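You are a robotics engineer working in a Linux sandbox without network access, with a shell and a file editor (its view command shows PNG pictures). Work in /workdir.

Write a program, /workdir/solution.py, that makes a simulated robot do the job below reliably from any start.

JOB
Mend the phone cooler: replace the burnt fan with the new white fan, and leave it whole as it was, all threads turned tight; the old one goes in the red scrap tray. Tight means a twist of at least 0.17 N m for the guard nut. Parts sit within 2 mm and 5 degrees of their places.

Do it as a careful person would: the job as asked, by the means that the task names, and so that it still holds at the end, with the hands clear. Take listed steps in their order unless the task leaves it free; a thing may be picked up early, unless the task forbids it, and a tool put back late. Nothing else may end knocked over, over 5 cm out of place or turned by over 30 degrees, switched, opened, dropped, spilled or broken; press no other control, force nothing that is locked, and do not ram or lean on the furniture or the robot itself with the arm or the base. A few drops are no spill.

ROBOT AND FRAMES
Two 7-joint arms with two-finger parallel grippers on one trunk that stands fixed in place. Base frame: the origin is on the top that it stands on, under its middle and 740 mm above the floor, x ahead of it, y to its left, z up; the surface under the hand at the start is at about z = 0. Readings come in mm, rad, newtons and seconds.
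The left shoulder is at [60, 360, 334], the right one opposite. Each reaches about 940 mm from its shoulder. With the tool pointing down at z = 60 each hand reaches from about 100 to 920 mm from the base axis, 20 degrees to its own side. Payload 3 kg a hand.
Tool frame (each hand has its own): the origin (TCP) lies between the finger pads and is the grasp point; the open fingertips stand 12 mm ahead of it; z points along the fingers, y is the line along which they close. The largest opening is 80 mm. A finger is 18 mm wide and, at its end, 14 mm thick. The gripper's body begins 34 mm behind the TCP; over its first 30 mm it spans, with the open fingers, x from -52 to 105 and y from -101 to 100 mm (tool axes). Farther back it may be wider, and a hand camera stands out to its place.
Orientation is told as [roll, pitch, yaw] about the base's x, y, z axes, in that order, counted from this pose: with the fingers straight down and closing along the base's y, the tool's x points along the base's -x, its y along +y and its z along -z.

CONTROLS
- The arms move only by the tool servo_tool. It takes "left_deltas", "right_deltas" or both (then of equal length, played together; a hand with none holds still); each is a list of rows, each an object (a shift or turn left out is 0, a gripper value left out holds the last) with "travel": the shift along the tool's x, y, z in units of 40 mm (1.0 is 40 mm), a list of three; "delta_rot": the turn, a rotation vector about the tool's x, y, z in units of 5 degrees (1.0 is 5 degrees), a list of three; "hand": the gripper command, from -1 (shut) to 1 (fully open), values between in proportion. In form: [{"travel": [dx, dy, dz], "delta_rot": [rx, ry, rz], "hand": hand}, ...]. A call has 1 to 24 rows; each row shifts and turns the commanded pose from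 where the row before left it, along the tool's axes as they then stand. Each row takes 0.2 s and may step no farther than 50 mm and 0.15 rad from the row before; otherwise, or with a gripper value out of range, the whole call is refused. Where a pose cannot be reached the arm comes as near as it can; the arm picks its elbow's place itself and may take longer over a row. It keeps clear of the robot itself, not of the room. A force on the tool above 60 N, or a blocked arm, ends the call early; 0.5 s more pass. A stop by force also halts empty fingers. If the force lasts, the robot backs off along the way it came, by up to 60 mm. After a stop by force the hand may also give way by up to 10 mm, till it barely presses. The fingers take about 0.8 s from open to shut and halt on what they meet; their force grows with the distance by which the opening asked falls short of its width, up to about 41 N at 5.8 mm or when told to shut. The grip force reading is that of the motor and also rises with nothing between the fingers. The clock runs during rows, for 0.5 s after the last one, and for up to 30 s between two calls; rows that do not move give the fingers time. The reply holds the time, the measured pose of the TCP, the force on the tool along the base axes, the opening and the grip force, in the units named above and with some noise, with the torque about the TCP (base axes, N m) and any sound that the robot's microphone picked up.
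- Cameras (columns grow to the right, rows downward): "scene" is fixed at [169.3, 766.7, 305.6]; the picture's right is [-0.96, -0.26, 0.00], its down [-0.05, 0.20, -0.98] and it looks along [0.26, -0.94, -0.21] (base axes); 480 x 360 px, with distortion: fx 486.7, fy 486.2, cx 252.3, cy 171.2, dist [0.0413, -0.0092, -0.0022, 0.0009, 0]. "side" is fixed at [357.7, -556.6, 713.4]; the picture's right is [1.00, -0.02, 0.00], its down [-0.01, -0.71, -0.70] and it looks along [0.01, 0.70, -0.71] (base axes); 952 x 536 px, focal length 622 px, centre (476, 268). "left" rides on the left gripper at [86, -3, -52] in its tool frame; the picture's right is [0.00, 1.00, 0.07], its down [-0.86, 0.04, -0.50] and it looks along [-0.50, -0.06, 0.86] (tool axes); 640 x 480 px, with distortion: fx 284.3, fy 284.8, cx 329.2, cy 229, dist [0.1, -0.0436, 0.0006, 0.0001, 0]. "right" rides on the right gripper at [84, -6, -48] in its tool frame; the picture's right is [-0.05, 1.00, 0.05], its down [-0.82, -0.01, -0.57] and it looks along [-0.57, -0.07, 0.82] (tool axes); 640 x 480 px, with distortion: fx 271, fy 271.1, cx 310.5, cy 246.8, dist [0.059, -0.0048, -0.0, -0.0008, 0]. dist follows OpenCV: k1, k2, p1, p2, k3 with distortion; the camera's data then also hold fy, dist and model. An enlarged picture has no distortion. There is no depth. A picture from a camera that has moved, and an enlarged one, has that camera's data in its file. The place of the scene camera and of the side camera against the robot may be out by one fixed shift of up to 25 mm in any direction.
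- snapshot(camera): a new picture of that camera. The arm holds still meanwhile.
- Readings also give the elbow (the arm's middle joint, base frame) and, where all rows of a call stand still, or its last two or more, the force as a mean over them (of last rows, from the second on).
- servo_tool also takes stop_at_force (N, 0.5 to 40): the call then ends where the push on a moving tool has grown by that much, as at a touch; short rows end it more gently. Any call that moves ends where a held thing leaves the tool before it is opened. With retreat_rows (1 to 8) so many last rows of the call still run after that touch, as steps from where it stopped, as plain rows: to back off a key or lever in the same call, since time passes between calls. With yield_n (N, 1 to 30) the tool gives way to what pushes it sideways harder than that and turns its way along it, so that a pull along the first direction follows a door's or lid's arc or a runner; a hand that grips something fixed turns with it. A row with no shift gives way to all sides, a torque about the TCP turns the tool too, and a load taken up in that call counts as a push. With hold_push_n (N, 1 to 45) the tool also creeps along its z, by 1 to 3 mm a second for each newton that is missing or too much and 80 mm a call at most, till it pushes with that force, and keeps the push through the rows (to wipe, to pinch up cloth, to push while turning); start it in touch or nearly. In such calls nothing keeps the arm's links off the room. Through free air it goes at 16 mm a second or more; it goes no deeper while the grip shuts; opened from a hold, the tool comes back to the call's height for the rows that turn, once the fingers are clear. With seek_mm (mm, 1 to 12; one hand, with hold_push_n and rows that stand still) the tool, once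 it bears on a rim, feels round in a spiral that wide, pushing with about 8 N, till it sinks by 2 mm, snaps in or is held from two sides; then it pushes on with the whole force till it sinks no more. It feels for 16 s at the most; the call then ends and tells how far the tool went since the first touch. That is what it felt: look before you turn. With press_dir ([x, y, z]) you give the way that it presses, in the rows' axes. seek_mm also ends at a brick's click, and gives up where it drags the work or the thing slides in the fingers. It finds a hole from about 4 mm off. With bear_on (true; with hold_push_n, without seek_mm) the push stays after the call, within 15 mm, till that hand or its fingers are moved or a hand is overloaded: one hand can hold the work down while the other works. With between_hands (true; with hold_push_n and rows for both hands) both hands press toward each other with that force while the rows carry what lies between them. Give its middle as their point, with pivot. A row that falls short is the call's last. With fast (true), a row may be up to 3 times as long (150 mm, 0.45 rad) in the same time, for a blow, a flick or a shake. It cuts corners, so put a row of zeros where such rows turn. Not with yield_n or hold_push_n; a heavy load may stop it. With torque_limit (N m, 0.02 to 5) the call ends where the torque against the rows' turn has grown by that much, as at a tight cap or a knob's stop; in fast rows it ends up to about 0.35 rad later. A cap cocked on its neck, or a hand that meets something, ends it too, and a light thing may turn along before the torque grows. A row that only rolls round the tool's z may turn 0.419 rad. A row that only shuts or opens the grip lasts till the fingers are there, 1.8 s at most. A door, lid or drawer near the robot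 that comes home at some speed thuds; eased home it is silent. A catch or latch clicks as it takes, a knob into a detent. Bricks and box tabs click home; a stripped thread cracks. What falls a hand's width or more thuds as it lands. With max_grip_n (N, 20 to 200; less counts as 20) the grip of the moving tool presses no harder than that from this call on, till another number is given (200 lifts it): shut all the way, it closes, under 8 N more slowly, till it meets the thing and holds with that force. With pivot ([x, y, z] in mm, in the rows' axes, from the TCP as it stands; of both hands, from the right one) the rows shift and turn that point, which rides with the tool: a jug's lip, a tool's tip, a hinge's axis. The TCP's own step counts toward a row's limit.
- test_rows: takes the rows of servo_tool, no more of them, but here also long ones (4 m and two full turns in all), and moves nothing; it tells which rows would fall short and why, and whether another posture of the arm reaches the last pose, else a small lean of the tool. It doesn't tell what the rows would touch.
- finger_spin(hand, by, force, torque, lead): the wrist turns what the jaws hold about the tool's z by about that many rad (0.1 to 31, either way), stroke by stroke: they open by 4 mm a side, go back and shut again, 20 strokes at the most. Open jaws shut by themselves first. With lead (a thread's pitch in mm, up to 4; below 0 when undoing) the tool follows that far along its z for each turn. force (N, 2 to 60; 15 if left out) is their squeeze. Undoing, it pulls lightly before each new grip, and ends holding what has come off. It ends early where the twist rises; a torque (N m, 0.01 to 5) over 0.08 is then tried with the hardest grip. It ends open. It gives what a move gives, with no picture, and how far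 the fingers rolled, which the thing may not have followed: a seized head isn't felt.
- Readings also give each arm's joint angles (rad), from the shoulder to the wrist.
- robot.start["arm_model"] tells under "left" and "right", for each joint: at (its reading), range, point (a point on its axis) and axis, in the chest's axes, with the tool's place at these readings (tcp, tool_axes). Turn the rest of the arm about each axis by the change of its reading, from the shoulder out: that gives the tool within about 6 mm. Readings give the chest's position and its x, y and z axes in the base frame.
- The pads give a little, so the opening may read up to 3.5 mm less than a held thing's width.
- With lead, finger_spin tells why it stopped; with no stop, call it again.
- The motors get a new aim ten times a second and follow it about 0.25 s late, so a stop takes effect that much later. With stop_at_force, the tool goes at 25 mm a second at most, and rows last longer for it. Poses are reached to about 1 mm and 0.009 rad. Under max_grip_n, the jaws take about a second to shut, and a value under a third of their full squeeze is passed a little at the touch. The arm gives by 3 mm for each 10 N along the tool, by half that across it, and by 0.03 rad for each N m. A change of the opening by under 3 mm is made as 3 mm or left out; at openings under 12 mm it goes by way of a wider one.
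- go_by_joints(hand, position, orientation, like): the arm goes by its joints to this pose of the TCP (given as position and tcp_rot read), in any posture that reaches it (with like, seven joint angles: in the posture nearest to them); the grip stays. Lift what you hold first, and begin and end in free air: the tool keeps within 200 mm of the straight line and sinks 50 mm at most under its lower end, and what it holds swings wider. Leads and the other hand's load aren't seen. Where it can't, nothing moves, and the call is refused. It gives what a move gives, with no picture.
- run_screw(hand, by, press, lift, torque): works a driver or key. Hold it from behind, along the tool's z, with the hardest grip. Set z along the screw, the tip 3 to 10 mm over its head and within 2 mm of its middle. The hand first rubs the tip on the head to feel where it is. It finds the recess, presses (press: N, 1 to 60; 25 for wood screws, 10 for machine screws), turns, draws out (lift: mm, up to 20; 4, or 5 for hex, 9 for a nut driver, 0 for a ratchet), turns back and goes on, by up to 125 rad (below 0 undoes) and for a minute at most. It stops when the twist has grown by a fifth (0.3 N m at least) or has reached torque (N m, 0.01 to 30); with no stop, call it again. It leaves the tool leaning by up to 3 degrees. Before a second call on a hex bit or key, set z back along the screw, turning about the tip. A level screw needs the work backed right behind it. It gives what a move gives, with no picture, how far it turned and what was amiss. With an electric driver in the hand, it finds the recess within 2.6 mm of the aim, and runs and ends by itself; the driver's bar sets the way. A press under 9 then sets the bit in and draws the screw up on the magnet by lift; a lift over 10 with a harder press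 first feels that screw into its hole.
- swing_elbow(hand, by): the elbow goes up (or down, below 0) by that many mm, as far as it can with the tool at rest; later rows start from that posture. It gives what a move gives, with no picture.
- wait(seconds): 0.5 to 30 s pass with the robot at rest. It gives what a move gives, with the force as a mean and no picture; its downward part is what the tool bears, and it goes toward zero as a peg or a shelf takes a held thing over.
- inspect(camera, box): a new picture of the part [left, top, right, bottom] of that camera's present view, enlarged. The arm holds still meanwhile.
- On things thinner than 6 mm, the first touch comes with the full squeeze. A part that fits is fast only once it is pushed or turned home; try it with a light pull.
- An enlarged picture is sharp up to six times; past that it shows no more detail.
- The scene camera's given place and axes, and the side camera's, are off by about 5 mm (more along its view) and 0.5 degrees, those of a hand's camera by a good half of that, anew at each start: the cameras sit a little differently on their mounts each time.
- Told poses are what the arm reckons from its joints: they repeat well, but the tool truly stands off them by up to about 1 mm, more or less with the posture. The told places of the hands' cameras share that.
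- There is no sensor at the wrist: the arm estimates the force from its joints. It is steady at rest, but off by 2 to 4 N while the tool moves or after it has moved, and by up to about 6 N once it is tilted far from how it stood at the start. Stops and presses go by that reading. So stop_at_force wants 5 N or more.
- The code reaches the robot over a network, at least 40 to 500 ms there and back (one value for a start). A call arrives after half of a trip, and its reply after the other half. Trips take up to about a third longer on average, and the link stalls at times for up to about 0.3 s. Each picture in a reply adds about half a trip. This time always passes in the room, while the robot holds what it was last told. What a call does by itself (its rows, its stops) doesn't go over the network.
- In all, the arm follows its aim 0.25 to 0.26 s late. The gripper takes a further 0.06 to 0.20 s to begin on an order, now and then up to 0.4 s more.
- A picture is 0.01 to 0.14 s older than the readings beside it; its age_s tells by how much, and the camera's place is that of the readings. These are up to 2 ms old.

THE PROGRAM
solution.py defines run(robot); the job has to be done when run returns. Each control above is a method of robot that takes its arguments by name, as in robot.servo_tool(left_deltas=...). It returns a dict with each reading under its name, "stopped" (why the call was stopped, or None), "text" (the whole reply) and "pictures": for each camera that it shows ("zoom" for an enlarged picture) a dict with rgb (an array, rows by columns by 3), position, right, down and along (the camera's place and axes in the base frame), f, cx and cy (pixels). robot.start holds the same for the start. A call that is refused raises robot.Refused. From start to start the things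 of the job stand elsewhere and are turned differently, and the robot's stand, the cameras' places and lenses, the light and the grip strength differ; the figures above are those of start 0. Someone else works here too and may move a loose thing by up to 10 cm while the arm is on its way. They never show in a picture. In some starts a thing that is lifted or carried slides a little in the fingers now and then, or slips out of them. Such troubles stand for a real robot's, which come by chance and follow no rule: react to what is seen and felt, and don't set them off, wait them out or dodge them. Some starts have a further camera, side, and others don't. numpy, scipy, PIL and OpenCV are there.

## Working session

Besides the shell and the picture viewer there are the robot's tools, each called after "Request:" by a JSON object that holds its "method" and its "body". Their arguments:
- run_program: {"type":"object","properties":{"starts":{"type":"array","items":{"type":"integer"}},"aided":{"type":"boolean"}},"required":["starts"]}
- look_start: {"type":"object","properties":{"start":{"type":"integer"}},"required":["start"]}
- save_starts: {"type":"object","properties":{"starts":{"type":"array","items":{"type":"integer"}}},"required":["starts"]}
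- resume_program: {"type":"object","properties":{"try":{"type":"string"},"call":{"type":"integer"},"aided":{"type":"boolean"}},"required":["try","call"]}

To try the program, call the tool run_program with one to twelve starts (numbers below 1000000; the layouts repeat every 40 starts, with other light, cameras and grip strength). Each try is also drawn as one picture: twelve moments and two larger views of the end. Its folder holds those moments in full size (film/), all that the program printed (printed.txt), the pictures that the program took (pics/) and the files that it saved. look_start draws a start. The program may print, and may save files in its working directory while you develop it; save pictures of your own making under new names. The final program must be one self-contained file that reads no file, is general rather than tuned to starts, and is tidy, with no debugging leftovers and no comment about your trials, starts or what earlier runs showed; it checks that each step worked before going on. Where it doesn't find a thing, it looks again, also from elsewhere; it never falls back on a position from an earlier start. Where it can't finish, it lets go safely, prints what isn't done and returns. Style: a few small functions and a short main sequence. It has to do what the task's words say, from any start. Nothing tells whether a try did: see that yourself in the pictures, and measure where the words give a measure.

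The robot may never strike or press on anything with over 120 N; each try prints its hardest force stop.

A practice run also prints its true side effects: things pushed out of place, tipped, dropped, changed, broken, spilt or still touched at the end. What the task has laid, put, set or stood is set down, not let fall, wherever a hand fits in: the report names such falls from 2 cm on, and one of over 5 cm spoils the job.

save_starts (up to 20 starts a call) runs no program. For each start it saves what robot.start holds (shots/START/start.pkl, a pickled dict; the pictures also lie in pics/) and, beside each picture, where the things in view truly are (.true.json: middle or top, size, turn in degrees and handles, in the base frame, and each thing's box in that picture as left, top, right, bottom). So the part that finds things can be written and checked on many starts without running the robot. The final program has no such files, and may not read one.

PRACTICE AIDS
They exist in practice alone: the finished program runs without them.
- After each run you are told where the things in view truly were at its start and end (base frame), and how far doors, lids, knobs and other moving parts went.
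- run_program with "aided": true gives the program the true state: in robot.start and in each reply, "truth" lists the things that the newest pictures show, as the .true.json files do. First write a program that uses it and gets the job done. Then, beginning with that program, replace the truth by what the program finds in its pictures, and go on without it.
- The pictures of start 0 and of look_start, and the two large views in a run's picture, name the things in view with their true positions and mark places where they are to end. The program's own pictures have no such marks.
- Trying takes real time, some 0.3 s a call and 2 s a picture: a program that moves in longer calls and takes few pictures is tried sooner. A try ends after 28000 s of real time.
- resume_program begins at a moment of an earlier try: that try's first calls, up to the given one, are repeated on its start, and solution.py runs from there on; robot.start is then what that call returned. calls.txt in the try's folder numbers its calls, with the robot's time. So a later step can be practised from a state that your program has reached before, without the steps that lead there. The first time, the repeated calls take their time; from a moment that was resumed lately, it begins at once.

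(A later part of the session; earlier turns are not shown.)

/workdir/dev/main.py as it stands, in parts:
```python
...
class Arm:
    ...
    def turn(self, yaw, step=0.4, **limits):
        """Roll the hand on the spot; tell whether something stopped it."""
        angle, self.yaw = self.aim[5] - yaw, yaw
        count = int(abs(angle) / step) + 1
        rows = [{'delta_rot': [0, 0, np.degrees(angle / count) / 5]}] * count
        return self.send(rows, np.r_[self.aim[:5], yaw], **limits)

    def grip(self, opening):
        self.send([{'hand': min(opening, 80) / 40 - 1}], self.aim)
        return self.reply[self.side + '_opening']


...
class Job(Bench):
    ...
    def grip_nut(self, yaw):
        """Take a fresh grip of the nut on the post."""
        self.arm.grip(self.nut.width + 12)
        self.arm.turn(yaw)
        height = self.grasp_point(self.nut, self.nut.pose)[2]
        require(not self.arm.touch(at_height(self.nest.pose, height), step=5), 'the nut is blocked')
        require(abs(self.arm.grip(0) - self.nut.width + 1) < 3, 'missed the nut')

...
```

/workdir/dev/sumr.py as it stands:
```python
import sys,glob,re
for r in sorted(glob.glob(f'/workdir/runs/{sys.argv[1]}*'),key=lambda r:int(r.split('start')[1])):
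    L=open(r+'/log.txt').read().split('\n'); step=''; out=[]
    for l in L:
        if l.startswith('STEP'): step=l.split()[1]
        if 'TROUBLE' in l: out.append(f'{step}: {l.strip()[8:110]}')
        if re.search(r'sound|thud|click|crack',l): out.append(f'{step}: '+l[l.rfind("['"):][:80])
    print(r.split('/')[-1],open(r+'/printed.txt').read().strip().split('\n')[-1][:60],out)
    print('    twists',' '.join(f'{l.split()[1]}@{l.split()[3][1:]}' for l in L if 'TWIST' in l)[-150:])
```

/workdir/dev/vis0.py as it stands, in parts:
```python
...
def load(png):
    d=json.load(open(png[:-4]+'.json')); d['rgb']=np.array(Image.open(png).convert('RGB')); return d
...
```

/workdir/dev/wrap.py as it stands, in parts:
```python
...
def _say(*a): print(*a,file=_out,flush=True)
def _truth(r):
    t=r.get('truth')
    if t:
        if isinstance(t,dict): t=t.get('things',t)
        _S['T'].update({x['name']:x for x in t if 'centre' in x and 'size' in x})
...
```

```bash
cd /workdir && python dev/sumr.py 037; ./lg 037_start39 "STEP remove_cover" 70 170
```

```text
037_start27 The cooler is mended. ['fit_fan: missed the white fan']
    twists 0.02@178 -0.04@178 0.00@178 -0.01@178 0.03@178 -0.04@178 -0.02@178 0.01@178 0.01@178 0.00@178 -0.02@178 0.02@178 0.15@178 0.49@52 0.60@16
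037_start28 The cooler is mended. []
    twists 178 -0.04@178 0.01@178 0.01@178 -0.01@178 0.03@178 0.01@178 -0.02@178 0.01@178 -0.01@178 -0.02@178 0.00@178 0.07@178 0.01@178 0.40@174 0.53@18 0.54@15
037_start29 The cooler is mended. []
    twists  0.02@178 0.11@178 0.00@178 0.11@178 0.36@61 0.35@17 0.22@23 0.31@23 0.29@25 0.19@28 0.24@27 0.28@148 0.29@29 0.30@29 0.14@30 0.21@31 0.29@30 0.22@124
037_start30 The cooler is mended. []
    twists 04@178 0.00@178 0.01@178 -0.01@178 0.02@178 0.09@178 0.04@178 -0.18@178 0.01@178 0.01@178 0.02@178 0.01@178 0.01@178 0.00@178 0.35@121 0.49@19 0.47@28
037_start31 The cooler is mended. []
    twists 05@178 -0.01@178 0.07@178 0.01@178 0.01@178 0.06@178 0.07@178 0.32@178 0.15@19 0.29@14 0.55@14 0.36@26 0.51@28 0.21@17 0.36@39 0.37@12 0.29@14 0.34@13
037_start32 The cooler is mended. []
    twists 0.00@178 0.00@178 0.01@178 -0.01@178 0.03@178 0.27@71 0.40@19 0.38@28 0.22@47 0.18@19 0.21@24 0.28@21 0.28@21 0.18@178 0.24@55 0.22@26 0.25@27 0.27@24
037_start33 The cooler is mended. []
    twists 178 0.01@178 -0.03@178 -0.02@178 0.02@178 -0.01@178 0.00@178 0.05@178 -0.01@178 -0.02@178 -0.02@178 0.05@178 0.25@144 0.19@59 0.23@28 0.22@29 0.24@178
037_start34 The cooler is mended. []
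    twists 0.03@178 0.02@178 0.02@178 0.01@178 0.01@178 0.03@178 0.00@178 0.02@178 0.08@178 0.00@178 0.01@178 0.00@178 0.17@178 0.28@44 0.39@19 0.51@15 0.54@16
037_start37 The cooler is mended. []
    twists 1@178 0.01@178 0.00@178 0.03@178 0.00@178 -0.02@178 0.01@178 -0.01@178 -0.09@178 0.01@178 0.01@178 0.02@178 -0.02@178 0.29@124 0.32@35 0.49@14 0.72@21
037_start38 The cooler is mended. ['fit_fan: the white fan does not go over the post']
    twists -0.02@178 0.04@178 0.01@178 -0.01@178 0.00@178 0.04@178 -0.01@178 0.02@178 0.03@178 0.02@178 -0.01@178 0.11@176 0.48@27 0.43@15
037_start39 The cooler is mended. ['remove_cover: the guard has come off the shroud']
    twists .03@178 -0.03@178 -0.01@178 0.04@178 0.10@178 0.05@178 0.08@178 0.13@115 0.14@83 0.10@178 0.13@178 0.15@178 0.15@59 0.11@123 0.17@32 0.23@178 0.19@178
STEP remove_cover t 189.0
 [35] cover [330.7 39.7 47.1] [0. 0. 0.] sc 0.60 rel [ -0.6 -0. -48.9] err [-0.3 -0.3 0.1] tt0
 [36] cover [330.7 39.7 47.1] [ 0. -0.1 0. ] sc 0.61 rel [ -0.6 -0.1 -48.9] err [-0.3 -0.3 0.1] tt0
 t200.0 [330.8 39.8 42.9] yaw 0 off [0. 0.1 0.1] op 56.0 
 [37] cover [351.6 -83.9 79.3] [ 1.4 -0.2 0. ] sc 0.47 rel [-0.4 -0. -7.1] err [-0.4 -0.9 -0.7] tt1
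 TROUBLE the guard has come off the shroud
 t206.1 [352. -83.9 86.4] yaw 0 off [-0. 0.1 -0.1] op 55.2 
 [38] guard [350.8 -84.3 68.4] [ 1.4 -0.1 0. ] sc 0.49 rel [-0.6 0.1 -7.4] 
 t215.6 [352.9 -83.9 26.9] yaw 0 off [0.3 0.2 6.9] op 55.2 F8 row 3 FORCE 
 [39] guard [352.3 -83.7 18.9] [-0.1 0. 0. ] sc 0.61 rel [ -0.3 0.2 -76.2] 
 [40] shroud [331.1 39.1 39.5] [-0.2 0.3 0. ] sc 0.59 rel [ 0.8 -0.5 -56.4] 
 [41] shroud [331. 39.1 39.5] [-0.1 0.2 0. ] sc 0.59 rel [ 0.6 -0.4 -56.5] 
 t233.2 [331.7 39.4 38.3] yaw 0 off [0.6 0.4 0.1] op 55.8 
 [42] shroud [247.4 132.3 83.9] [0.1 0.1 0. ] sc 0.46 rel [-0.6 0.1 1.7] 
 t246.4 [249. 132.1 32.4] yaw 0 off [0.4 0.2 6.8] op 55.6 F8 row 5 FORCE 
 [43] burnt fan [331.1 39.6 36.1] [ 0. -0.2 0. ] sc 0.48 rel [ -0.5 0.5 -59.7] err [ 0.1 -0.4 -0.9] tt0
 -> True mat 10.8 u 0.976 shift [ 0.3 1.6 -0.8] {'shroudf': ([248, 132, 22.0], -90, 0), 'guardf': ([352, -83, 15.0], -93, 0), 'footc': ([331, 40, 33.0], -93, 0), 'sinkh':
STEP scrap_fan t 251.6
 [45] burnt fan [331.4 39.7 35.9] [-0. -0.3 0. ] sc 0.48 rel [ -0.1 0.1 -60.2] err [ 0.4 -0.3 -1.1] tt0
 t268.2 [330.7 39.5 42.1] yaw 0 off [-0.6 -0.2 0.1] op 44.8 
 [47] burnt fan [364.4 242.9 69.7] [ 0. -0. 0.] sc 0.50 rel [ 0.6 -0. -5.6] err [ 1.4 -0.1 -0.3] tt0
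 t283.4 [363.1 243.8 29.2] yaw 0 off [-0.3 0.8 6. ] op 44.8 F8 row 2 FORCE 
 [48] burnt fan [363.6 243.8 23.5] [ 0.1 -0.3 0. ] sc 0.56 rel [ 0.8 0.7 -71.8] err [ 0.6 -0.2 -0.5] tt0
 -> True mat 10.8 u 0.976 shift [ 0.3 1.6 -0.8] {'shroudf': ([248, 132, 22.0], -90, 0), 'guardf': ([352, -83, 15.0], -93, 0), 'footc': ([331, 40, 33.0], -93, 0), 'sinkh':
STEP fit_fan t 287.2
 [49] heat sink [330.8 39.7 27.4] [0. 0. 0.] sc 0.45 rel [ -1. 0.8 -67.8] err [-0.2 -0.3 -0.6] tt0
 [51] white fan [ 322.6 -166.1 18. ] [-0.2 -0.3 0. ] sc 0.62 rel [ 21.8 -225.6 -311.4] err [ 0.6 -1.1 -2. ] tt0
 [52] white fan [ 322.1 -165.5 19.7] [ 0.1 -0. 0. ] sc 0.61 rel [ 6.7 -9.6 -76.4] err [ 0.1 -0.5 -0.3] tt0
 [53] white fan [ 322.1 -165.2 19.6] [ 0.1 -0.3 0. ] sc 0.60 rel [ 0.1 -0. -76.3] err [ 0.1 -0.2 -0.4] tt0
 t313.6 [ 321.8 -165.5 25.9] yaw -0 off [-0.3 -0.2 0.1] op 44.8 
 [54] heat sink [330.9 39.9 27.4] [0. 0. 0.] sc 0.34 rel [-39.3 0.7 -48.3] err [-0.1 -0.1 -0.6] tt0
 [55] white fan [331.5 38.6 69.8] [ 0. -0.1 0. ] sc 0.44 rel [ 0.4 0. -6.1] err [ 0.5 -0.4 -0.2] tt0
 t325.4 [330.5 38.5 60.7] yaw -0 off [-0.2 -1.1 24.4] op 43.8 F8 row 10 FORCE 
 [56] white fan [331.5 39.6 36.2] [ 0.1 -0.3 0. ] sc 0.42 rel [ 0.6 0.4 -59.7] err [ 0.5 -0.4 -0.8] tt0
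 t334.8 [332.2 39.2 48.9] yaw -0 off [ 0.7 -0.4 12.4] op 31.8 F22 row 13 FORCE 
 [57] white fan [331.1 39.7 36.2] [ 0. -0.3 0. ] sc 0.43 rel [ -0.3 -0. -59.3] err [ 1.1 -0.3 -0.8] tt0
 -> True mat 10.8 u 0.976 shift [ 0.3 1.6 -0.8] {'shroudf': ([248, 132, 22.0], -90, 0), 'guardf': ([352, -83, 15.0], -93, 0), 'footc': ([331, 39, 33.0], -93, 0), 'sinkh':
STEP fit_cover t 336.6
 [58] shroud [248.1 131.5 34. ] [0. 0.2 0. ] sc 0.60 rel [ -0.1 -0.5 -61.7] 
 t347.2 [247.9 131.5 32.6] yaw -0 off [-0.1 -0. 0. ] op 55.8 
 [59] white fan [330.5 39.6 36.1] [0.1 0.2 0. ] sc 0.43 rel [-40.3 -0.7 -44.9] err [ 0.5 -0.4 -0.9] tt0
 [60] shroud [331.3 39.8 82.4] [ 0.1 -0.1 0. ] sc 0.50 rel [ 0.1 -0.1 0.7] 
 t361.8 [331. 39.6 38.4] yaw -0 off [0.2 0. 4. ] op 55.6 F8 row 23 FORCE 
 [61] shroud [331.2 39.8 39.4] [-0.1 0.2 0. ] sc 0.56 rel [ 0. -0. -56.8] 
 t371.9 [331.9 39. 51.9] yaw -0 off [ 0.7 -0.8 12.2] op 42.6 F22 row 14 FORCE 
 [62] shroud [331.5 39.2 39.4] [-0.1 0.2 0. ] sc 0.55 rel [ -0.2 -0.6 -56.3] 
 [63] guard [352.3 -83.6 18.8] [-0.1 -0. 0. ] sc 0.60 rel [ 0. 0.4 -76.2] 
 t383.6 [352.7 -84.3 25.2] yaw -0 off [ 0.3 -0.6 -0.2] op 55.2 
 [64] shroud [331.4 39.3 39.3] [-0.1 0.2 0. ] sc 0.55 rel [-39.8 0.1 -35.8] 
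 [65] guard [330.9 39.7 68.9] [0.1 0.1 0. ] sc 0.50 rel [-0.4 -0.1 -6.3] 
 t395.4 [331.9 39. 53.2] yaw 0 off [ 0.1 -0.4 6. ] op 55.2 F8 row 14 FORCE 
 [66] guard [331.7 39.4 46.9] [ 0.1 -0.1 0. ] sc 0.60 rel [ 0.3 -0.3 -48.6] 
 t404.8 [331.9 38.4 59.5] yaw 0 off [ 0.2 -1. 12.3] op 42.2 F22 row 13 FORCE 
 [67] guard [331.7 39.7 46.9] [ 0. -0. 0.] sc 0.60 rel [ -0.1 0.3 -48.8] 
 -> True mat 10.8 u 0.976 shift [ 0.3 1.6 -0.8] {'shroudf': ([332, 40, 28.0], -95, 0), 'guardf': ([331, 40, 43.0], -93, 0), 'footc': ([331, 40, 33.0], -93, 0), 'sinkh': (
STEP fit_nut t 406.6
 [68] nut [264.7 -66.1 23.1] [-0.1 -0.5 0. ] sc 0.63 rel [ 0.3 0. -71.8] err [-0.3 -0.1 0.1] tt0
 [69] nut [264.7 -66.1 23.2] [-0. -0.3 0. ] sc 0.63 rel [ 0.2 0. -71.7] err [-0.3 -0.1 0.2] tt0
 t417.0 [264.3 -66. 26.9] yaw 0 off [-0.4 0.1 0.4] op 22.2 
 [70] cover [331.6 39.9 47.1] [ 0. -0. 0.] sc 0.54 rel [-39.9 0.7 -28.4] err [ 0.6 -0.1 0.1] tt0
 [71] nut [331.3 39.5 71.5] [0.2 0.1 0. ] sc 0.54 rel [ 0.1 -0.2 -4.1] err [-0.7 -0.5 0.5] tt0
 t427.6 [331.9 39.4 68.7] yaw 0 off [ 0.5 -0.4 12. ] op 22.0 F8 row 6 FORCE 
 [72] nut [330.4 40.3 65.3] [0.3 0. 0. ] sc 0.66 rel [ -1.8 0.7 -30.2] err [-0.6 -0.7 0.3] tt0
 -> True mat 10.8 u 0.976 shift [ 0.3 1.6 -0.8] {'shroudf': ([331, 41, 28.0], -96, 0), 'guardf': ([331, 41, 43.0], -94, 0), 'footc': ([331, 41, 33.0], -94, 0), 'sinkh': (
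STEP tighten_nut t 430.6
 [73] cover [330.9 40.3 47.1] [ 0. -0.3 0. ] sc 0.49 rel [ -1.3 0.7 -48.4] err [-0.1 -0.7 0.1] tt0
 [74] nut [330.6 40.2 65.1] [ 0.6 -0.1 0. ] sc 0.65 rel [ -1.6 0.6 -30.4] err [-0.4 -0.8 0.1] tt0
 t437.8 [331.3 39.1 68.7] yaw 0 off [-0.1 -0.2 0.3] op 22.0 
 t439.1 [331.4 39.1 68.7] yaw 0 off [ 0.1 -0.2 6.3] op 22.0 F8 row 3 FORCE 
 TWIST 0.01 yaw -178 true 20.0
```

```bash
cd /workdir && ./lg 037_start38 "STEP fit_fan" 40 170; ./lg 037_start27 "STEP fit_fan" 30 170
```

```text
STEP fit_fan t 238.9
 [42] heat sink [321.5 43.2 29.5] [0. 0. 0.] sc 0.40 rel [ -0.2 1.5 -67.2] err [-0.5 0.2 -0.5] tt0
 [44] white fan [ 331. -201.7 22.1] [-0.3 -0.1 0. ] sc 0.50 rel [ 30.4 -261.4 -307.7] err [-1. -0.7 1.1] tt0
 [45] white fan [ 332. -200.1 20.2] [-0.1 0. 0. ] sc 0.60 rel [ 8.2 -10.9 -76.3] err [-0. 0.9 -0.8] tt0
 [46] white fan [ 332.3 -200. 20.4] [-0.1 -0. 0. ] sc 0.61 rel [ 0.1 -0.1 -77. ] err [ 0.3 1. -0.6] tt0
 t265.0 [ 332. -200. 26.2] yaw 0 off [-0.2 0. -0. ] op 47.0 
 [47] heat sink [322. 43.5 29.5] [0. 0. 0.] sc 0.38 rel [-40.1 0.9 -50.5] err [-0. 0.5 -0.5] tt0
 [48] white fan [322.6 44. 73. ] [-0. 0. 0.] sc 0.45 rel [ 0.2 0.7 -6.3] err [ 0.6 1. -1. ] tt0
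 t276.3 [322. 41.8 72.4] yaw 0 off [ 0.4 -0. 33.3] op 46.4 F8 row 6 FORCE 
 TROUBLE the white fan does not go over the post
 t277.1 [321.9 41.8 72.4] yaw 0 off [ 0.2 -0. -0. ] op 46.4 
 [49] white fan [302.3 -81.5 73.7] [-0.1 0. 0. ] sc 0.47 rel [ 0.2 0.5 -6.2] err [ 0.3 1.5 -1.3] tt0
 t289.1 [302.2 -82.8 26.5] yaw 0 off [ 0.4 -0.3 5. ] op 46.4 F8 row 5 FORCE 
 [50] white fan [302.4 -82.5 20.2] [-0. -0.2 0. ] sc 0.60 rel [ 0.3 0.2 -76.8] err [ 0.4 1.5 -0.8] tt0
 t302.7 [302.6 -82.5 25.8] yaw 0 off [ 0.2 -0.1 -0.1] op 46.2 
 [51] heat sink [321.8 43.3 29.5] [0. 0. 0.] sc 0.35 rel [-39.7 0.2 -50.6] err [-0.2 1.3 -0.5] tt0
 [52] white fan [321. 42.9 74.7] [-0.1 0.1 0. ] sc 0.47 rel [-0.5 0.4 -5.6] err [ 0. 0.9 -1.3] tt0
 t315.7 [322.6 41.6 43.5] yaw 0 off [ 0.4 -0.5 5.1] op 46.2 F8 row 20 FORCE 
 [53] white fan [322.3 41.9 38. ] [-0.4 0.6 0. ] sc 0.42 rel [ -0.2 0. -58.5] err [ 0.3 0.9 -1. ] tt0
 t326.0 [322.9 41.7 50.7] yaw 0 off [ 0.6 -0.2 12.4] op 34.3 F22 row 14 FORCE 
 [54] white fan [322.7 41.8 38. ] [-0.1 -0.2 0. ] sc 0.41 rel [ 0.6 -0.3 -58.4] err [ 0.7 0.8 -1. ] tt0
 -> True mat 12.0 u 1.031 shift [-0.9 0.8 -1.8] {'sinkh': ([323, 42, 26.0], -84, 0), 'shroudf': ([220, 114, 24.0], -84, 0), 'guardf': ([220, 114, 40.0], -84, 0), 'footc':
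STEP fit_cover t 327.8
 [55] cover [220.2 114.5 44. ] [-0.2 0. 0. ] sc 0.63 rel [ -0.6 0.1 -52.8] err [0.2 0.5 0. ] tt0
 t337.9 [219.9 114.8 38.5] yaw 0 off [-0.2 0.2 -0.3] op 59.1 
 [56] white fan [322.3 41.9 38. ] [-0.1 0.1 0. ] sc 0.44 rel [-40.2 0.1 -53.3] err [ 0.3 0.9 -1. ] tt0
 [57] cover [322.9 41.6 96. ] [-0.1 0.1 0. ] sc 0.56 rel [0.6 0.2 4.7] err [-0.1 0.6 -1. ] tt0
 t352.0 [321.9 41.3 51.6] yaw 0 off [ 0.5 -0.2 8.2] op 58.6 F8 row 22 FORCE 
 [58] cover [322.4 41.6 49.6] [-0.1 0.1 0. ] sc 0.61 rel [ 0.7 -0.3 -47.6] err [-0.6 0.6 -0.4] tt0
 t361.5 [323. 41.1 61.9] yaw 0 off [ 0.6 -0.5 12. ] op 45.6 F22 row 13 FORCE 
 [59] cover [322.3 41.6 49.7] [-0.3 0.1 0. ] sc 0.61 rel [ -0.3 -0.1 -46.8] err [-0.7 0.6 -0.3] tt0
 -> True mat 12.0 u 1.031 shift [-0.9 0.8 -1.8] {'sinkh': ([323, 41, 26.0], -84, 0), 'shroudf': ([323, 41, 30.0], -79, 0), 'guardf': ([323, 41, 46.0], -78, 0), 'footc': (
STEP fit_nut t 363.3
 [60] nut [374.2 -71.6 24.5] [-0.3 0.2 0. ] sc 0.61 rel [ 0.5 0.8 -71.5] err [-0.8 1.4 0.5] tt0
 [61] nut [374.2 -71.7 24.4] [-0. 0.2 0. ] sc 0.62 rel [ 0.4 0.7 -71.6] err [-0.8 1.3 0.4] tt0
 t373.6 [374.4 -71.1 26.9] yaw 0 off [ 0.1 0.5 -0.1] op 23.5 
 [62] cover [322.6 41.9 49.5] [-0.3 0.2 0. ] sc 0.58 rel [-39.7 0.4 -30.2] err [-0.4 0.9 -0.5] tt0
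 [63] nut [321.9 41.8 76.5] [-0.1 0.4 0. ] sc 0.55 rel [-0.4 0.3 -3.1] err [-1.1 0.8 -0.5] tt0
 t383.8 [322.1 41.3 71. ] yaw 0 off [-0.3 -0.1 11.4] op 23.5 F8 row 6 FORCE 
 [64] nut [322.3 41.5 67.9] [-0.2 -0.2 0. ] sc 0.68 rel [ -0.4 0.3 -29. ] err [-0.7 0.5 -0.1] tt0
STEP fit_fan t 333.2
 [46] heat sink [326. -16.5 22.9] [0. 0. 0.] sc 0.39 rel [ 0.3 -1.2 -68.1] err [-0. 0.5 -1.1] tt0
 [48] white fan [ 304.8 -193.7 14.6] [-0.3 -0.2 0. ] sc 0.60 rel [ 4.4 -253.2 -315.3] err [-0.2 0.3 -1.4] tt0
 [49] white fan [ 305.1 -193.7 15.4] [ 0.1 -0.2 0. ] sc 0.61 rel [ 5.2 -12.5 -75.7] err [ 0.1 0.3 -0.6] tt0
 [50] white fan [ 305. -193.5 15.4] [-0. -0.4 0. ] sc 0.61 rel [ 0.3 -0.6 -75.6] err [ 0. 0.5 -0.6] tt0
 t365.5 [ 305. -193.1 22.1] yaw 0 off [-0. 0.3 0.5] op 0.0 
 TROUBLE missed the white fan
 [51] white fan [ 317.3 -180.8 6.1] [-3.1 8.5 0. ] sc 0.05 rel [ 12. 12.1 -85.1] err [40.3 71.2 -9.9] tt0
 [53] white fan [ 277.2 -251.4 14.6] [-0.1 -0.2 0. ] sc 0.57 rel [ -23.1 -311.4 -316.2] err [ 0.2 0.6 -1.4] tt0
 [54] white fan [ 278. -251.5 15. ] [ 0. -0.3 0. ] sc 0.62 rel [ 4.2 -13.9 -76.6] err [ 1. 0.5 -1. ] tt0
 [55] white fan [ 278. -251.7 15.6] [-0.1 -0.3 0. ] sc 0.62 rel [ -0.2 -1.1 -76.2] err [ 1. 0.3 -0.4] tt0
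 t401.7 [ 277.9 -251.3 21.9] yaw 0 off [-0. 0.3 0.1] op 43.7 
 [56] heat sink [326.1 -16.3 22.9] [0. 0. 0.] sc 0.42 rel [-39.9 -0.2 -48.2] err [ 0.1 0.7 -1.1] tt0
 [57] white fan [326.5 -15.4 63.8] [ 0.1 -0.2 0. ] sc 0.41 rel [-0.2 0.5 -7.5] err [ 0.5 0.6 -1.2] tt0
 t416.2 [326.2 -17. 57.3] yaw -0 off [-0.1 -0.5 24.2] op 43.1 F8 row 10 FORCE 
 [58] white fan [326.7 -16. 31.7] [ 0. -0.6 0. ] sc 0.44 rel [ -0.2 0.2 -58.9] err [ 0.7 1. -1.3] tt0
 t427.7 [327.1 -16.9 44.6] yaw -0 off [ 0.4 -0.9 12.6] op 31.3 F22 row 14 FORCE 
 [59] white fan [327. -16.4 31.6] [ 0.1 -0.4 0. ] sc 0.44 rel [ -0.1 -0.4 -59.8] err [ 1. 0.6 -1.4] tt0
 -> True mat 6.4 u 0.97 shift [ 1.2 1. -2.6] {'shroudf': ([232, -99, 18.0], -94, 0), 'guardf': ([232, -99, 34.0], -94, 0), 'footc': ([326, -17, 29.0], -93, 0), 'sinkh': (
STEP fit_cover t 430.0
 [60] cover [232.1 -98.4 37.2] [ 0.1 -0.1 0. ] sc 0.62 rel [ -0. -0.3 -53.7] err [0.1 0.6 0.2] tt0
 t442.5 [232.4 -99.2 33.3] yaw -0 off [ 0.3 -0.7 0.3] op 55.5 
 [61] white fan [326.8 -16.4 31.6] [-0.1 -0.3 0. ] sc 0.45 rel [-40.7 0.4 -50.1] err [ 0.8 0.6 -1.4] tt0
 [62] cover [326.4 -15.8 85.3] [ 0. -0. 0.] sc 0.61 rel [-0.4 0. 3.5] err [ 0.4 0.2 -0.7] tt0
 t459.1 [326.6 -15.9 39.1] yaw -0 off [-0.2 0.2 4.4] op 55.5 F8 row 24 FORCE 
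 [63] cover [326.4 -15.7 42.4] [ 0.1 -0.1 0. ] sc 0.63 rel [ -0.1 0.3 -48.7] err [ 0.4 0.3 -0.6] tt0
 t471.1 [327.1 -16.3 55.1] yaw -0 off [ 0.7 -0.6 12.4] op 42.2 F22 row 15 FORCE 
 [64] cover [326. -16.1 42.5] [ 0.2 -0.1 0. ] sc 0.63 rel [ -0.1 -0.7 -48.2] err [ 0. -0.1 -0.5] tt0
 -> True mat 6.4 u 0.97 shift [ 1.2 1. -2.6] {'shroudf': ([326, -16, 24.0], -94, 0), 'guardf': ([326, -16, 39.0], -94, 0), 'footc': ([326, -16, 29.0], -93, 0), 'sinkh': (
STEP fit_nut t 473.4
```

```bash
cd /workdir && sed -n "/STEP tighten_nut/,\$p" runs/037_start39/log.txt | sed 's/  */ /g' | cut -c1-200 | tail -75
```

```text
 t493.9 [331.2 39.4 66.3] yaw 0 off [-0.1 0.1 0.1] F[1.2, -2.2, 0.8] Tz -0.12 op 22.4 
 TWIST 0.00 yaw -178 true 28.0
 [79] nut [330.7 39.5 62.8] [0.2 0.2 0. ] sc 0.56 rel [-0.9 -0. -3.5] err [-0.3 -0.5 0.8] tt0
 t507.5 [331.5 39.5 66.3] yaw 0 off [0.1 0.2 0.2] F[1.4, -1.5, 2.4] Tz -0.08 op 22.4 
 TWIST -0.01 yaw -178 true -149.0
 [80] nut [330.9 39.4 62.3] [0. 0.2 0. ] sc 0.57 rel [-0.4 -0.3 -4. ] err [-0.1 -0.6 0.3] tt0
 t520.3 [331.4 39.5 65.3] yaw 1 off [ 0.1 0.2 -0.3] F[2.0, -1.9, 2.2] Tz -0.08 op 22.4 
 TWIST 0.02 yaw -178 true 34.0
 [81] nut [331. 39.7 61.9] [-0. 0.2 0. ] sc 0.56 rel [-0.5 0.3 -3.8] err [-0. -0.3 -0.1] tt0
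 t533.5 [331.4 39.4 64.7] yaw 0 off [ 0. 0.1 -0.5] F[0.8, -2.0, 1.3] Tz -0.08 op 22.4 
 TWIST 0.01 yaw -178 true -144.0
 [82] nut [330.8 39.7 61.4] [0.1 0.2 0. ] sc 0.55 rel [-0.6 0.7 -3.8] err [-0.2 -0.3 0.4] tt0
 t546.9 [331.4 38.9 65.1] yaw 0 off [ 0. -0.4 0.4] F[-0.2, -2.2, 1.5] Tz 0.0 op 22.2 
 TWIST -0.03 yaw -178 true 40.0
 [83] nut [331.3 39.3 60.8] [0.4 0. 0. ] sc 0.54 rel [-0. 0.2 -3.8] err [ 0.3 -0.7 -0.2] tt0
 t559.7 [331.3 39.1 64.6] yaw 1 off [-0. -0.2 0.5] F[0.2, -1.1, 1.5] Tz 0.15 op 22.0 
 TWIST -0.03 yaw -178 true -135.0
 [84] nut [331.4 39.6 59.9] [-0.1 -0. 0. ] sc 0.56 rel [-0.1 0.6 -4.2] err [ 0.4 -0.4 -0.1] tt0
 t572.9 [331.6 39.2 63. ] yaw 1 off [ 0.2 -0.1 -0.1] F[1.1, -1.3, 0.8] Tz 0.04 op 22.0 
 TWIST -0.01 yaw -178 true 48.0
 [85] nut [330.9 39.5 59.7] [0.1 0.1 0. ] sc 0.54 rel [-0.2 -0.1 -3.1] err [-0.1 -0.5 -0.3] tt0
 t585.7 [331.1 39.6 62.8] yaw 1 off [-0.2 0.3 -0.1] F[0.3, -1.1, 1.0] Tz -0.14 op 22.0 
 TWIST 0.04 yaw -178 true -130.0
 [86] nut [330.9 39.5 59.2] [-0.1 0.1 0. ] sc 0.56 rel [-0.3 0.6 -3.7] err [-0.1 -0.5 0.2] tt0
 t599.7 [332. 39.5 63. ] yaw 0 off [0.7 0.3 0.5] F[1.0, 0.3, 0.9] Tz -0.05 op 22.0 
 TWIST 0.10 yaw -178 true 52.0
 [87] nut [331.2 39.6 58.9] [-0. 0.2 0. ] sc 0.56 rel [-0.1 0.1 -3.6] err [ 0.2 -0.4 -0.1] tt0
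 t612.9 [331.3 39.5 62.4] yaw -0 off [-0. 0.2 0.2] F[0.3, -1.0, 1.3] Tz -0.02 op 22.2 
 TWIST 0.05 yaw -178 true -21.0
 [88] nut [331. 39.6 58.6] [0.3 0.1 0. ] sc 0.54 rel [-0.3 0.5 -2.9] err [-0. -0.4 -0.4] tt0
 t627.0 [331.3 39. 62.8] yaw -0 off [-0. -0.3 1. ] F[-0.3, -1.3, 2.6] Tz -0.01 op 22.0 
 TWIST 0.08 yaw -178 true -23.0
 [89] nut [331.4 39.4 58.6] [ 0. -0. 0.] sc 0.55 rel [-0.1 -0.2 -3.4] err [ 0.4 -0.6 -0.4] tt0
 t642.1 [331.5 39.5 62. ] yaw -0 off [0.1 0.2 0.2] F[0.2, -1.1, 0.2] Tz -0.02 op 22.2 
 t646.3 [331.7 39.3 61.8] yaw -103 off [ 0.3 -0.1 -0.1] F[0.6, -1.5, 2.5] Tz -0.04 op 22.4 {'torque_limit': 0.42} row 12 the torque grew by the amount asked 
 TWIST 0.13 yaw -115 true -24.0
 [90] nut [330.8 39.5 58.6] [0.1 0. 0. ] sc 0.55 rel [-0.7 -0.1 -3. ] err [-0.2 -0.5 -0.4] tt0
 t654.9 [331.5 39.6 61.5] yaw -0 off [ 0.1 0.2 -0.3] F[1.0, -0.8, 2.1] Tz -0.11 op 22.4 
 t658.0 [331.6 39.3 61.6] yaw -72 off [ 0.2 -0.1 -0.1] F[0.3, -1.6, 0.8] Tz -0.03 op 22.0 {'torque_limit': 0.42} row 9 the torque grew by the amount asked 
 TWIST 0.14 yaw -83 true -24.0
 [91] nut [331. 39.5 58.7] [0.1 0.1 0. ] sc 0.57 rel [-0.1 0.2 -2.7] err [-0. -0.5 -0.3] tt0
 t666.3 [331.8 39.5 61.5] yaw 0 off [ 0.5 0.2 -0.3] F[2.8, -2.0, 1.1] Tz 0.0 op 22.4 
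 TWIST 0.10 yaw -178 true -26.0
 [92] nut [331. 39.5 58.7] [ 0. -0. 0.] sc 0.56 rel [-0.3 0.1 -2.7] err [-0. -0.5 -0.3] tt0
 t681.4 [331.4 39.4 62.6] yaw 0 off [0. 0.1 0.6] F[1.7, -1.2, 1.3] Tz -0.09 op 22.4 
 TWIST 0.13 yaw -178 true -27.0
 [93] nut [331. 39.4 58.7] [0.1 0.1 0. ] sc 0.56 rel [-0.5 0.1 -3.4] err [ 0. -0.6 -0.3] tt0
 t696.2 [331.5 39.3 62. ] yaw 0 off [ 0.1 -0. 0.1] F[1.2, -1.8, 0.4] Tz 0.03 op 22.4 
 TWIST 0.15 yaw -178 true -28.0
 [94] nut [331.1 39.5 58.6] [-0. 0.1 0. ] sc 0.56 rel [-0.3 0.2 -3.8] err [ 0.1 -0.5 -0.4] tt0
 t711.0 [331.4 39.4 62.4] yaw 0 off [0. 0.1 0.5] F[0.3, -2.0, 1.5] Tz -0.14 op 22.4 
 t713.3 [331.7 39.5 62.4] yaw -48 off [0.3 0.2 0.4] F[1.4, -2.5, 1.7] Tz -0.1 op 22.2 {'torque_limit': 0.42} row 7 the torque grew by the amount asked 
 TWIST 0.15 yaw -59 true -29.0
 [95] nut [331.2 39.5 58.6] [0.1 0. 0. ] sc 0.56 rel [-0.4 -0.3 -3.5] err [ 0.2 -0.5 -0.4] tt0
 t721.2 [331.6 39.8 62.1] yaw 0 off [0.2 0.4 0.3] F[1.0, -1.8, 1.8] Tz -0.09 op 22.4 
 t725.5 [331.6 39.5 61.9] yaw -111 off [0.2 0.1 0. ] F[0.4, -2.5, 2.2] Tz -0.07 op 22.4 {'torque_limit': 0.42} row 13 the torque grew by the amount asked 
 TWIST 0.11 yaw -123 true -29.0
 [96] nut [331. 39.5 58.6] [0.1 0.2 0. ] sc 0.56 rel [-0.3 -0. -2.9] err [ 0. -0.5 -0.4] tt0
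 t734.0 [331.5 39.6 62.4] yaw 0 off [0.2 0.3 0.6] F[-0.1, -1.0, 0.7] Tz -0.15 op 22.4 
 t735.3 [331.8 39.7 62.3] yaw -20 off [0.4 0.3 0.4] F[1.1, -1.0, 1.5] Tz -0.11 op 22.4 {'torque_limit': 0.42} row 4 the torque grew by the amount asked 
 TWIST 0.17 yaw -32 true -30.0
 [97] nut [330.9 39.4 58.8] [0.1 0.3 0. ] sc 0.56 rel [-0.9 -0.3 -3.2] err [-0.1 -0.6 -0.2] tt0
 t743.1 [331.8 39.8 62. ] yaw 0 off [ 0.4 0.4 -0. ] F[0.2, -1.8, 1.0] Tz -0.02 op 22.4 
 TWIST 0.23 yaw -178 true -31.0
 [98] nut [331.2 39.7 58.6] [0. 0.1 0. ] sc 0.56 rel [-0.3 0.2 -3.9] err [ 0.2 -0.3 -0.4] tt0
 t758.0 [331.4 39.3 61.4] yaw -0 off [ 0.1 -0. -0.3] F[1.6, -0.9, 1.0] Tz 0.02 op 22.4 
 TWIST 0.19 yaw -178 true -32.0
 [99] nut [331.1 39.5 58.7] [0.2 0. 0. ] sc 0.55 rel [-0.1 1.1 -2.8] err [ 0.1 -0.5 -0.3] tt0
 -> True mat 10.8 u 0.976 shift [ 0.3 1.6 -0.8] {'shroudf': ([331.0, 40.0, 28.0], -102.0, 0), 'guardf': ([331.0, 39.0, 43.0], -104.0, 0), 'footc': ([331.0, 40.0, 33.0], -96.0, 0), 'sinkh': ([331.0, 40
STEP return_cooler t 769.1
 [100] cover [331.2 39.1 46.6] [ 0.1 -0.1 0. ] sc 0.59 rel [ 0.4 -0.4 -49.2] err [ 0.2 0.1 -0.4] tt0
 [101] foot [331.2 39.1 46.6] [ 0.1 -0.1 87.4] sc 0.16 rel [ 0.4 -0.4 -49.2] 
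 -> True mat 10.8 u 0.976 shift [ 0.3 1.6 -0.8] {'shroudf': ([331.0, 40.0, 28.0], -102.0, 0), 'guardf': ([331.0, 39.0, 43.0], -104.0, 0), 'footc': ([331.0, 40.0, 33.0], -96.0, 0), 'sinkh': ([331.0, 40
STEP withdraw t 773.6
 -> True mat 10.8 u 0.976 shift [ 0.3 1.6 -0.8] {'shroudf': ([331.0, 40.0, 28.0], -102.0, 0), 'guardf': ([331.0, 39.0, 43.0], -104.0, 0), 'footc': ([331.0, 40.0, 33.0], -96.0, 0), 'sinkh': ([331.0, 40
```

```bash
cd /workdir && for s in 39 33 32 29 31; do echo == $s; grep TWIST runs/037_start$s/log.txt | tail -16 | awk '{printf "%s@%s(%s) ", $2,$4,$6}'; echo; done; ls runs/037_start39; cat runs/037_start39/printed.txt
```

```text
== 39
-0.03@-178(-135.0) -0.01@-178(48.0) 0.04@-178(-130.0) 0.10@-178(52.0) 0.05@-178(-21.0) 0.08@-178(-23.0) 0.13@-115(-24.0) 0.14@-83(-24.0) 0.10@-178(-26.0) 0.13@-178(-27.0) 0.15@-178(-28.0) 0.15@-59(-29.0) 0.11@-123(-29.0) 0.17@-32(-30.0) 0.23@-178(-31.0) 0.19@-178(-32.0) 
== 33
0.01@-178(-96.0) -0.03@-178(86.0) -0.02@-178(-91.0) 0.02@-178(92.0) -0.01@-178(-86.0) 0.00@-178(97.0) 0.05@-178(-81.0) -0.01@-178(102.0) -0.02@-178(-75.0) -0.02@-178(108.0) 0.05@-178(-69.0) 0.25@-144(-176.0) 0.19@-59(-178.0) 0.23@-28(-178.0) 0.22@-29(-179.0) 0.24@-178(179.0) 
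== 32
0.01@-178(-73.0) -0.01@-178(110.0) 0.03@-178(-68.0) 0.27@-71(-139.0) 0.40@-19(-150.0) 0.38@-28(-159.0) 0.22@-47(-169.0) 0.18@-19(-171.0) 0.21@-24(-171.0) 0.28@-21(-172.0) 0.28@-21(-173.0) 0.18@-178(-175.0) 0.24@-55(-175.0) 0.22@-26(-175.0) 0.25@-27(-176.0) 0.27@-24(-177.0) 
== 29
0.00@-178(-166.0) 0.11@-178(18.0) 0.36@-61(-42.0) 0.35@-17(-55.0) 0.22@-23(-56.0) 0.31@-23(-56.0) 0.29@-25(-57.0) 0.19@-28(-57.0) 0.24@-27(-57.0) 0.28@-148(-59.0) 0.29@-29(-59.0) 0.30@-29(-59.0) 0.14@-30(-59.0) 0.21@-31(-60.0) 0.29@-30(-60.0) 0.22@-124(-61.0) 
== 31
0.07@-178(97.0) 0.01@-178(-80.0) 0.01@-178(103.0) 0.06@-178(-74.0) 0.07@-178(108.0) 0.32@-178(-68.0) 0.15@-19(-67.0) 0.29@-14(-72.0) 0.55@-14(-84.0) 0.36@-26(-88.0) 0.51@-28(-97.0) 0.21@-17(-97.0) 0.36@-39(-101.0) 0.37@-12(-102.0) 0.29@-14(-102.0) 0.34@-13(-103.0) 
calls.txt
data.pkl
film
film.png
log.txt
pics
printed.txt
solution.py
Trouble: the guard has come off the shroud
The cooler is mended.
```

```bash
cd /workdir && grep -n -E " 59[5-9]\.| 60[0-2]\." runs/037_start39/calls.txt | cut -c1-140 | head -20; python - <<'E'
import pickle
d=pickle.load(open('runs/037_start39/data.pkl','rb'))
print(d[-5]['T']['guard nut'])
E
```

```text
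485:485 595.0 s servo_tool
486:486 595.8 s servo_tool
487:487 595.9 s inspect
488:488 596.9 s servo_tool
489:489 597.7 s servo_tool
490:490 598.5 s servo_tool
491:491 599.7 s servo_tool
{'name': 'guard nut', 'centre': [331.0, 40.0, 53.0], 'size': [23.0, 23.0, 12.0], 'yaw': -30.0, 'tilt': 0, 'foot_top_z': [47.0, 59.0]}
```

```bash
cd /workdir && python dev/res.py 037_start39 <<'E'
job.nut.pose=np.r_[330.9,39.5,59.0,0,0,0]
def tn():
    _truth(robot.snapshot(camera='left')); return _S['T']['guard nut']['yaw'], _S['T']['cooler foot']['yaw'] if 'cooler foot' in _S['T'] else None
_say('start',tn())
a.turn(-2.4,step=0.18)
a.grip(36); a.turn(0)
for i in range(26):
    job.grip_nut(0)
    a.turn(-np.radians(9),step=0.08)
    t0=a.torque
    a.reply=robot.wait(seconds=1.0); t1=a.torque
    a.grip(36); t2=a.torque
    a.reply=robot.wait(seconds=1.0); t3=a.torque
    _say('RES',i,round(t0-t2,2),round(t1-t3,2),tn())
E
```

```text
(no output)
```

Request:
{"method": "resume_program", "body": {"try": "037_start39", "call": 491, "aided": true}}

```text
start 39: the program ran to its end; ended at 840 s after 240 calls; force stops 0; side effects: none; picture: runs/038_start39/film.png
truly, at the start (base frame, mm): white fan middle [322.0, -165.0, 16.0], turned -64.0 degrees; fan shroud middle [331.0, 40.0, 28.0], turned -94.0 degrees; fan guard middle [331.0, 40.0, 43.0], turned -94.0 degrees; guard nut middle [331.0, 40.0, 55.0], turned -175.0 degrees; burnt fan middle [331.0, 40.0, 32.0], turned -94.0 degrees; red scrap tray top [363.0, 242.0, 15.0], turned 90.0 degrees; phone cooler leaflet middle [557.0, 12.0, 132.0], turned -99.0 degrees; parts bin middle [555.0, -378.0, 63.0], turned -76.0 degrees; red scrap tray middle [363.0, 242.0, 25.0], turned 90.0 degrees;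 cooler foot middle [331.0, 40.0, 33.0], turned -94.0 degrees; repair pallet middle [302.0, 42.0, 8.0], turned -94.0 degrees
truly, at the end (base frame, mm): heat sink middle [331.0, 40.0, 24.0], turned -97.0 degrees; white fan middle [331.0, 39.0, 32.0], turned -73.0 degrees; fan shroud middle [331.0, 40.0, 28.0], turned -101.0 degrees; fan guard middle [331.0, 40.0, 43.0], turned -100.0 degrees; guard nut middle [331.0, 40.0, 53.0], turned 34.0 degrees; burnt fan middle [363.0, 244.0, 20.0], turned -93.0 degrees; red scrap tray top [363.0, 242.0, 15.0], turned 90.0 degrees; cooler foot middle [331.0, 40.0, 33.0], turned -95.0 degrees; repair pallet middle [302.0, 42.0, 8.0], turned -94.0 degrees; red scrap tray middle [363.0, 242.0, 25.0], turned 90.0 degrees; phone cooler leaflet middle [557.0, 12.0, 132.0], turned -99.0 degrees; parts bin middle [556.0, -596.0, 63.0], turned -94.0 degrees; parts bin middle [555.0, -378.0, 63.0], turned -76.0 degrees
```

```bash
cd /workdir && grep -E "RES|start|Trace|Error" runs/038_start39/log.txt
```

```text
start (-130.0, -95.0)
RES 0 0.02 0.01 (84.0, -95.0)
RES 1 0.05 0.04 (75.0, -96.0)
RES 2 0.03 0.01 (67.0, -96.0)
RES 3 0.07 0.04 (64.0, -96.0)
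RES 4 -0.03 -0.07 (55.0, -96.0)
RES 5 0.11 0.06 (47.0, -95.0)
RES 6 0.08 0.01 (40.0, -95.0)
RES 7 0.08 0.02 (35.0, -96.0)
RES 8 0.09 0.06 (35.0, -96.0)
RES 9 0.02 0.0 (34.0, -96.0)
RES 10 0.06 0.04 (34.0, -96.0)
RES 11 0.09 0.05 (34.0, -96.0)
RES 12 0.05 0.03 (34.0, -96.0)
RES 13 0.05 0.05 (34.0, -96.0)
RES 14 0.06 0.04 (34.0, -96.0)
RES 15 0.05 0.03 (34.0, -96.0)
RES 16 0.06 0.06 (34.0, -96.0)
RES 17 0.04 0.01 (34.0, -96.0)
RES 18 0.06 0.04 (34.0, -96.0)
RES 19 0.03 0.0 (34.0, -96.0)
RES 20 0.04 0.01 (34.0, -96.0)
RES 21 0.04 0.01 (34.0, -96.0)
RES 22 0.02 0.0 (34.0, -95.0)
RES 23 0.03 0.07 (34.0, -95.0)
RES 24 0.04 0.02 (33.0, -96.0)
RES 25 -0.03 -0.02 (34.0, -95.0)
```

```bash
cd /workdir && python dev/res.py 037_start39 <<'E'
job.nut.pose=np.r_[330.9,39.5,59.0,0,0,0]
def tn():
    _truth(robot.snapshot(camera='left')); return _S['T']['guard nut']['yaw'], _S['T']['cooler foot']['yaw'] if 'cooler foot' in _S['T'] else None
_say('start',tn())
a.turn(-2.8,step=0.18)
a.grip(36); a.turn(0); job.grip_nut(0)
for i in range(40):
    o=a.grip(0)
    a.turn(a.yaw-np.radians(5),step=0.1)
    t0=a.torque; o2=a.reply['left_opening']; g=a.reply['left_gripper_force']
    a.grip(36); t2=a.torque
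    y=tn()
    _say('RES',i,round(t0-t2,2),y,'phase',round((np.degrees(a.yaw)-y[0])%360),o,o2,g)
E
```

```text
(no output)
```

Request:
{"method": "resume_program", "body": {"try": "037_start39", "call": 491, "aided": true}}

```text
start 39: the program ran to its end; ended at 737 s after 170 calls; force stops 0; side effects: none; picture: runs/039_start39/film.png
truly, at the start (base frame, mm): white fan middle [322.0, -165.0, 16.0], turned -64.0 degrees; fan shroud middle [331.0, 40.0, 28.0], turned -94.0 degrees; fan guard middle [331.0, 40.0, 43.0], turned -94.0 degrees; guard nut middle [331.0, 40.0, 55.0], turned -175.0 degrees; burnt fan middle [331.0, 40.0, 32.0], turned -94.0 degrees; red scrap tray top [363.0, 242.0, 15.0], turned 90.0 degrees; phone cooler leaflet middle [557.0, 12.0, 132.0], turned -99.0 degrees; parts bin middle [555.0, -378.0, 63.0], turned -76.0 degrees; red scrap tray middle [363.0, 242.0, 25.0], turned 90.0 degrees; cooler foot middle [331.0, 40.0, 33.0], turned -94.0 degrees; repair pallet middle [302.0, 42.0, 8.0], turned -94.0 degrees
truly, at the end (base frame, mm): heat sink middle [331.0, 40.0, 24.0], turned -97.0 degrees; white fan middle [331.0, 40.0, 32.0], turned -74.0 degrees; fan shroud middle [331.0, 40.0, 28.0], turned -102.0 degrees; fan guard middle [331.0, 40.0, 43.0], turned -102.0 degrees; guard nut middle [331.0, 40.0, 53.0], turned -22.0 degrees; burnt fan middle [363.0, 244.0, 20.0], turned -93.0 degrees; red scrap tray top [363.0, 242.0, 15.0], turned 90.0 degrees; cooler foot middle [331.0, 40.0, 33.0], turned -96.0 degrees; repair pallet middle [302.0, 42.0, 8.0], turned -94.0 degrees; red scrap tray middle [363.0, 242.0, 25.0], turned 90.0 degrees; phone cooler leaflet middle [557.0, 12.0, 132.0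], turned -99.0 degrees; parts bin middle [556.0, -596.0, 63.0], turned -94.0 degrees; parts bin middle [555.0, -378.0, 63.0], turned -76.0 degrees
```

```bash
cd /workdir && grep -E "RES|start|Trace|Error" runs/039_start39/log.txt
```

```text
start (-130.0, -95.0)
RES 0 0.05 (68.0, -96.0) phase 287 22.0 22.0 33.8
RES 1 0.05 (63.0, -96.0) phase 287 22.0 22.0 34.0
RES 2 0.06 (58.0, -96.0) phase 287 22.0 22.0 34.2
RES 3 0.05 (54.0, -96.0) phase 286 22.0 22.0 34.3
RES 4 0.08 (49.0, -96.0) phase 286 22.0 22.0 33.9
RES 5 0.07 (44.0, -96.0) phase 286 22.0 22.0 34.1
RES 6 0.09 (40.0, -96.0) phase 285 22.0 22.0 34.8
RES 7 0.1 (35.0, -96.0) phase 285 22.0 22.0 33.8
RES 8 0.13 (30.0, -96.0) phase 285 22.0 22.0 34.0
RES 9 0.09 (25.0, -96.0) phase 285 22.0 22.0 34.4
RES 10 0.12 (21.0, -96.0) phase 284 22.0 22.0 34.0
RES 11 0.19 (16.0, -96.0) phase 284 22.0 22.0 33.8
RES 12 0.2 (12.0, -96.0) phase 283 22.0 22.0 33.8
RES 13 0.15 (7.0, -96.0) phase 283 22.0 22.0 33.6
RES 14 0.21 (3.0, -96.0) phase 282 22.0 22.0 33.8
RES 15 0.19 (-2.0, -96.0) phase 282 22.0 22.0 34.4
RES 16 0.27 (-6.0, -96.0) phase 281 22.0 22.0 33.9
RES 17 0.24 (-11.0, -96.0) phase 281 22.0 22.0 33.7
RES 18 0.23 (-15.0, -96.0) phase 280 22.0 22.0 33.8
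RES 19 0.28 (-19.0, -96.0) phase 279 22.0 22.0 34.4
RES 20 0.25 (-19.0, -96.0) phase 274 22.0 22.4 34.3
RES 21 0.15 (-19.0, -96.0) phase 269 22.4 22.4 34.2
RES 22 0.09 (-19.0, -96.0) phase 264 22.4 22.4 33.9
RES 23 0.02 (-19.0, -96.0) phase 259 22.4 22.0 33.6
RES 24 0.16 (-19.0, -96.0) phase 254 22.0 22.0 33.9
RES 25 0.28 (-20.0, -96.0) phase 250 22.0 22.0 34.2
RES 26 0.23 (-20.0, -96.0) phase 245 22.0 22.4 34.4
RES 27 0.16 (-20.0, -96.0) phase 240 22.4 22.4 34.2
RES 28 0.11 (-20.0, -96.0) phase 235 22.4 22.4 34.2
RES 29 0.01 (-20.0, -96.0) phase 230 22.4 22.0 33.9
RES 30 0.13 (-20.0, -96.0) phase 225 22.0 22.0 33.7
RES 31 0.21 (-21.0, -96.0) phase 221 22.0 22.0 33.9
RES 32 0.13 (-21.0, -96.0) phase 216 22.0 22.4 34.1
RES 33 0.16 (-21.0, -96.0) phase 211 22.4 22.4 33.8
RES 34 0.11 (-21.0, -96.0) phase 206 22.4 22.4 33.9
RES 35 0.02 (-21.0, -96.0) phase 201 22.4 22.2 34.1
RES 36 0.09 (-21.0, -96.0) phase 196 22.0 22.0 33.9
RES 37 0.27 (-21.0, -96.0) phase 191 22.0 22.0 33.3
RES 38 0.2 (-22.0, -96.0) phase 187 22.0 22.2 33.9
RES 39 0.18 (-22.0, -96.0) phase 182 22.2 22.4 34.1
```

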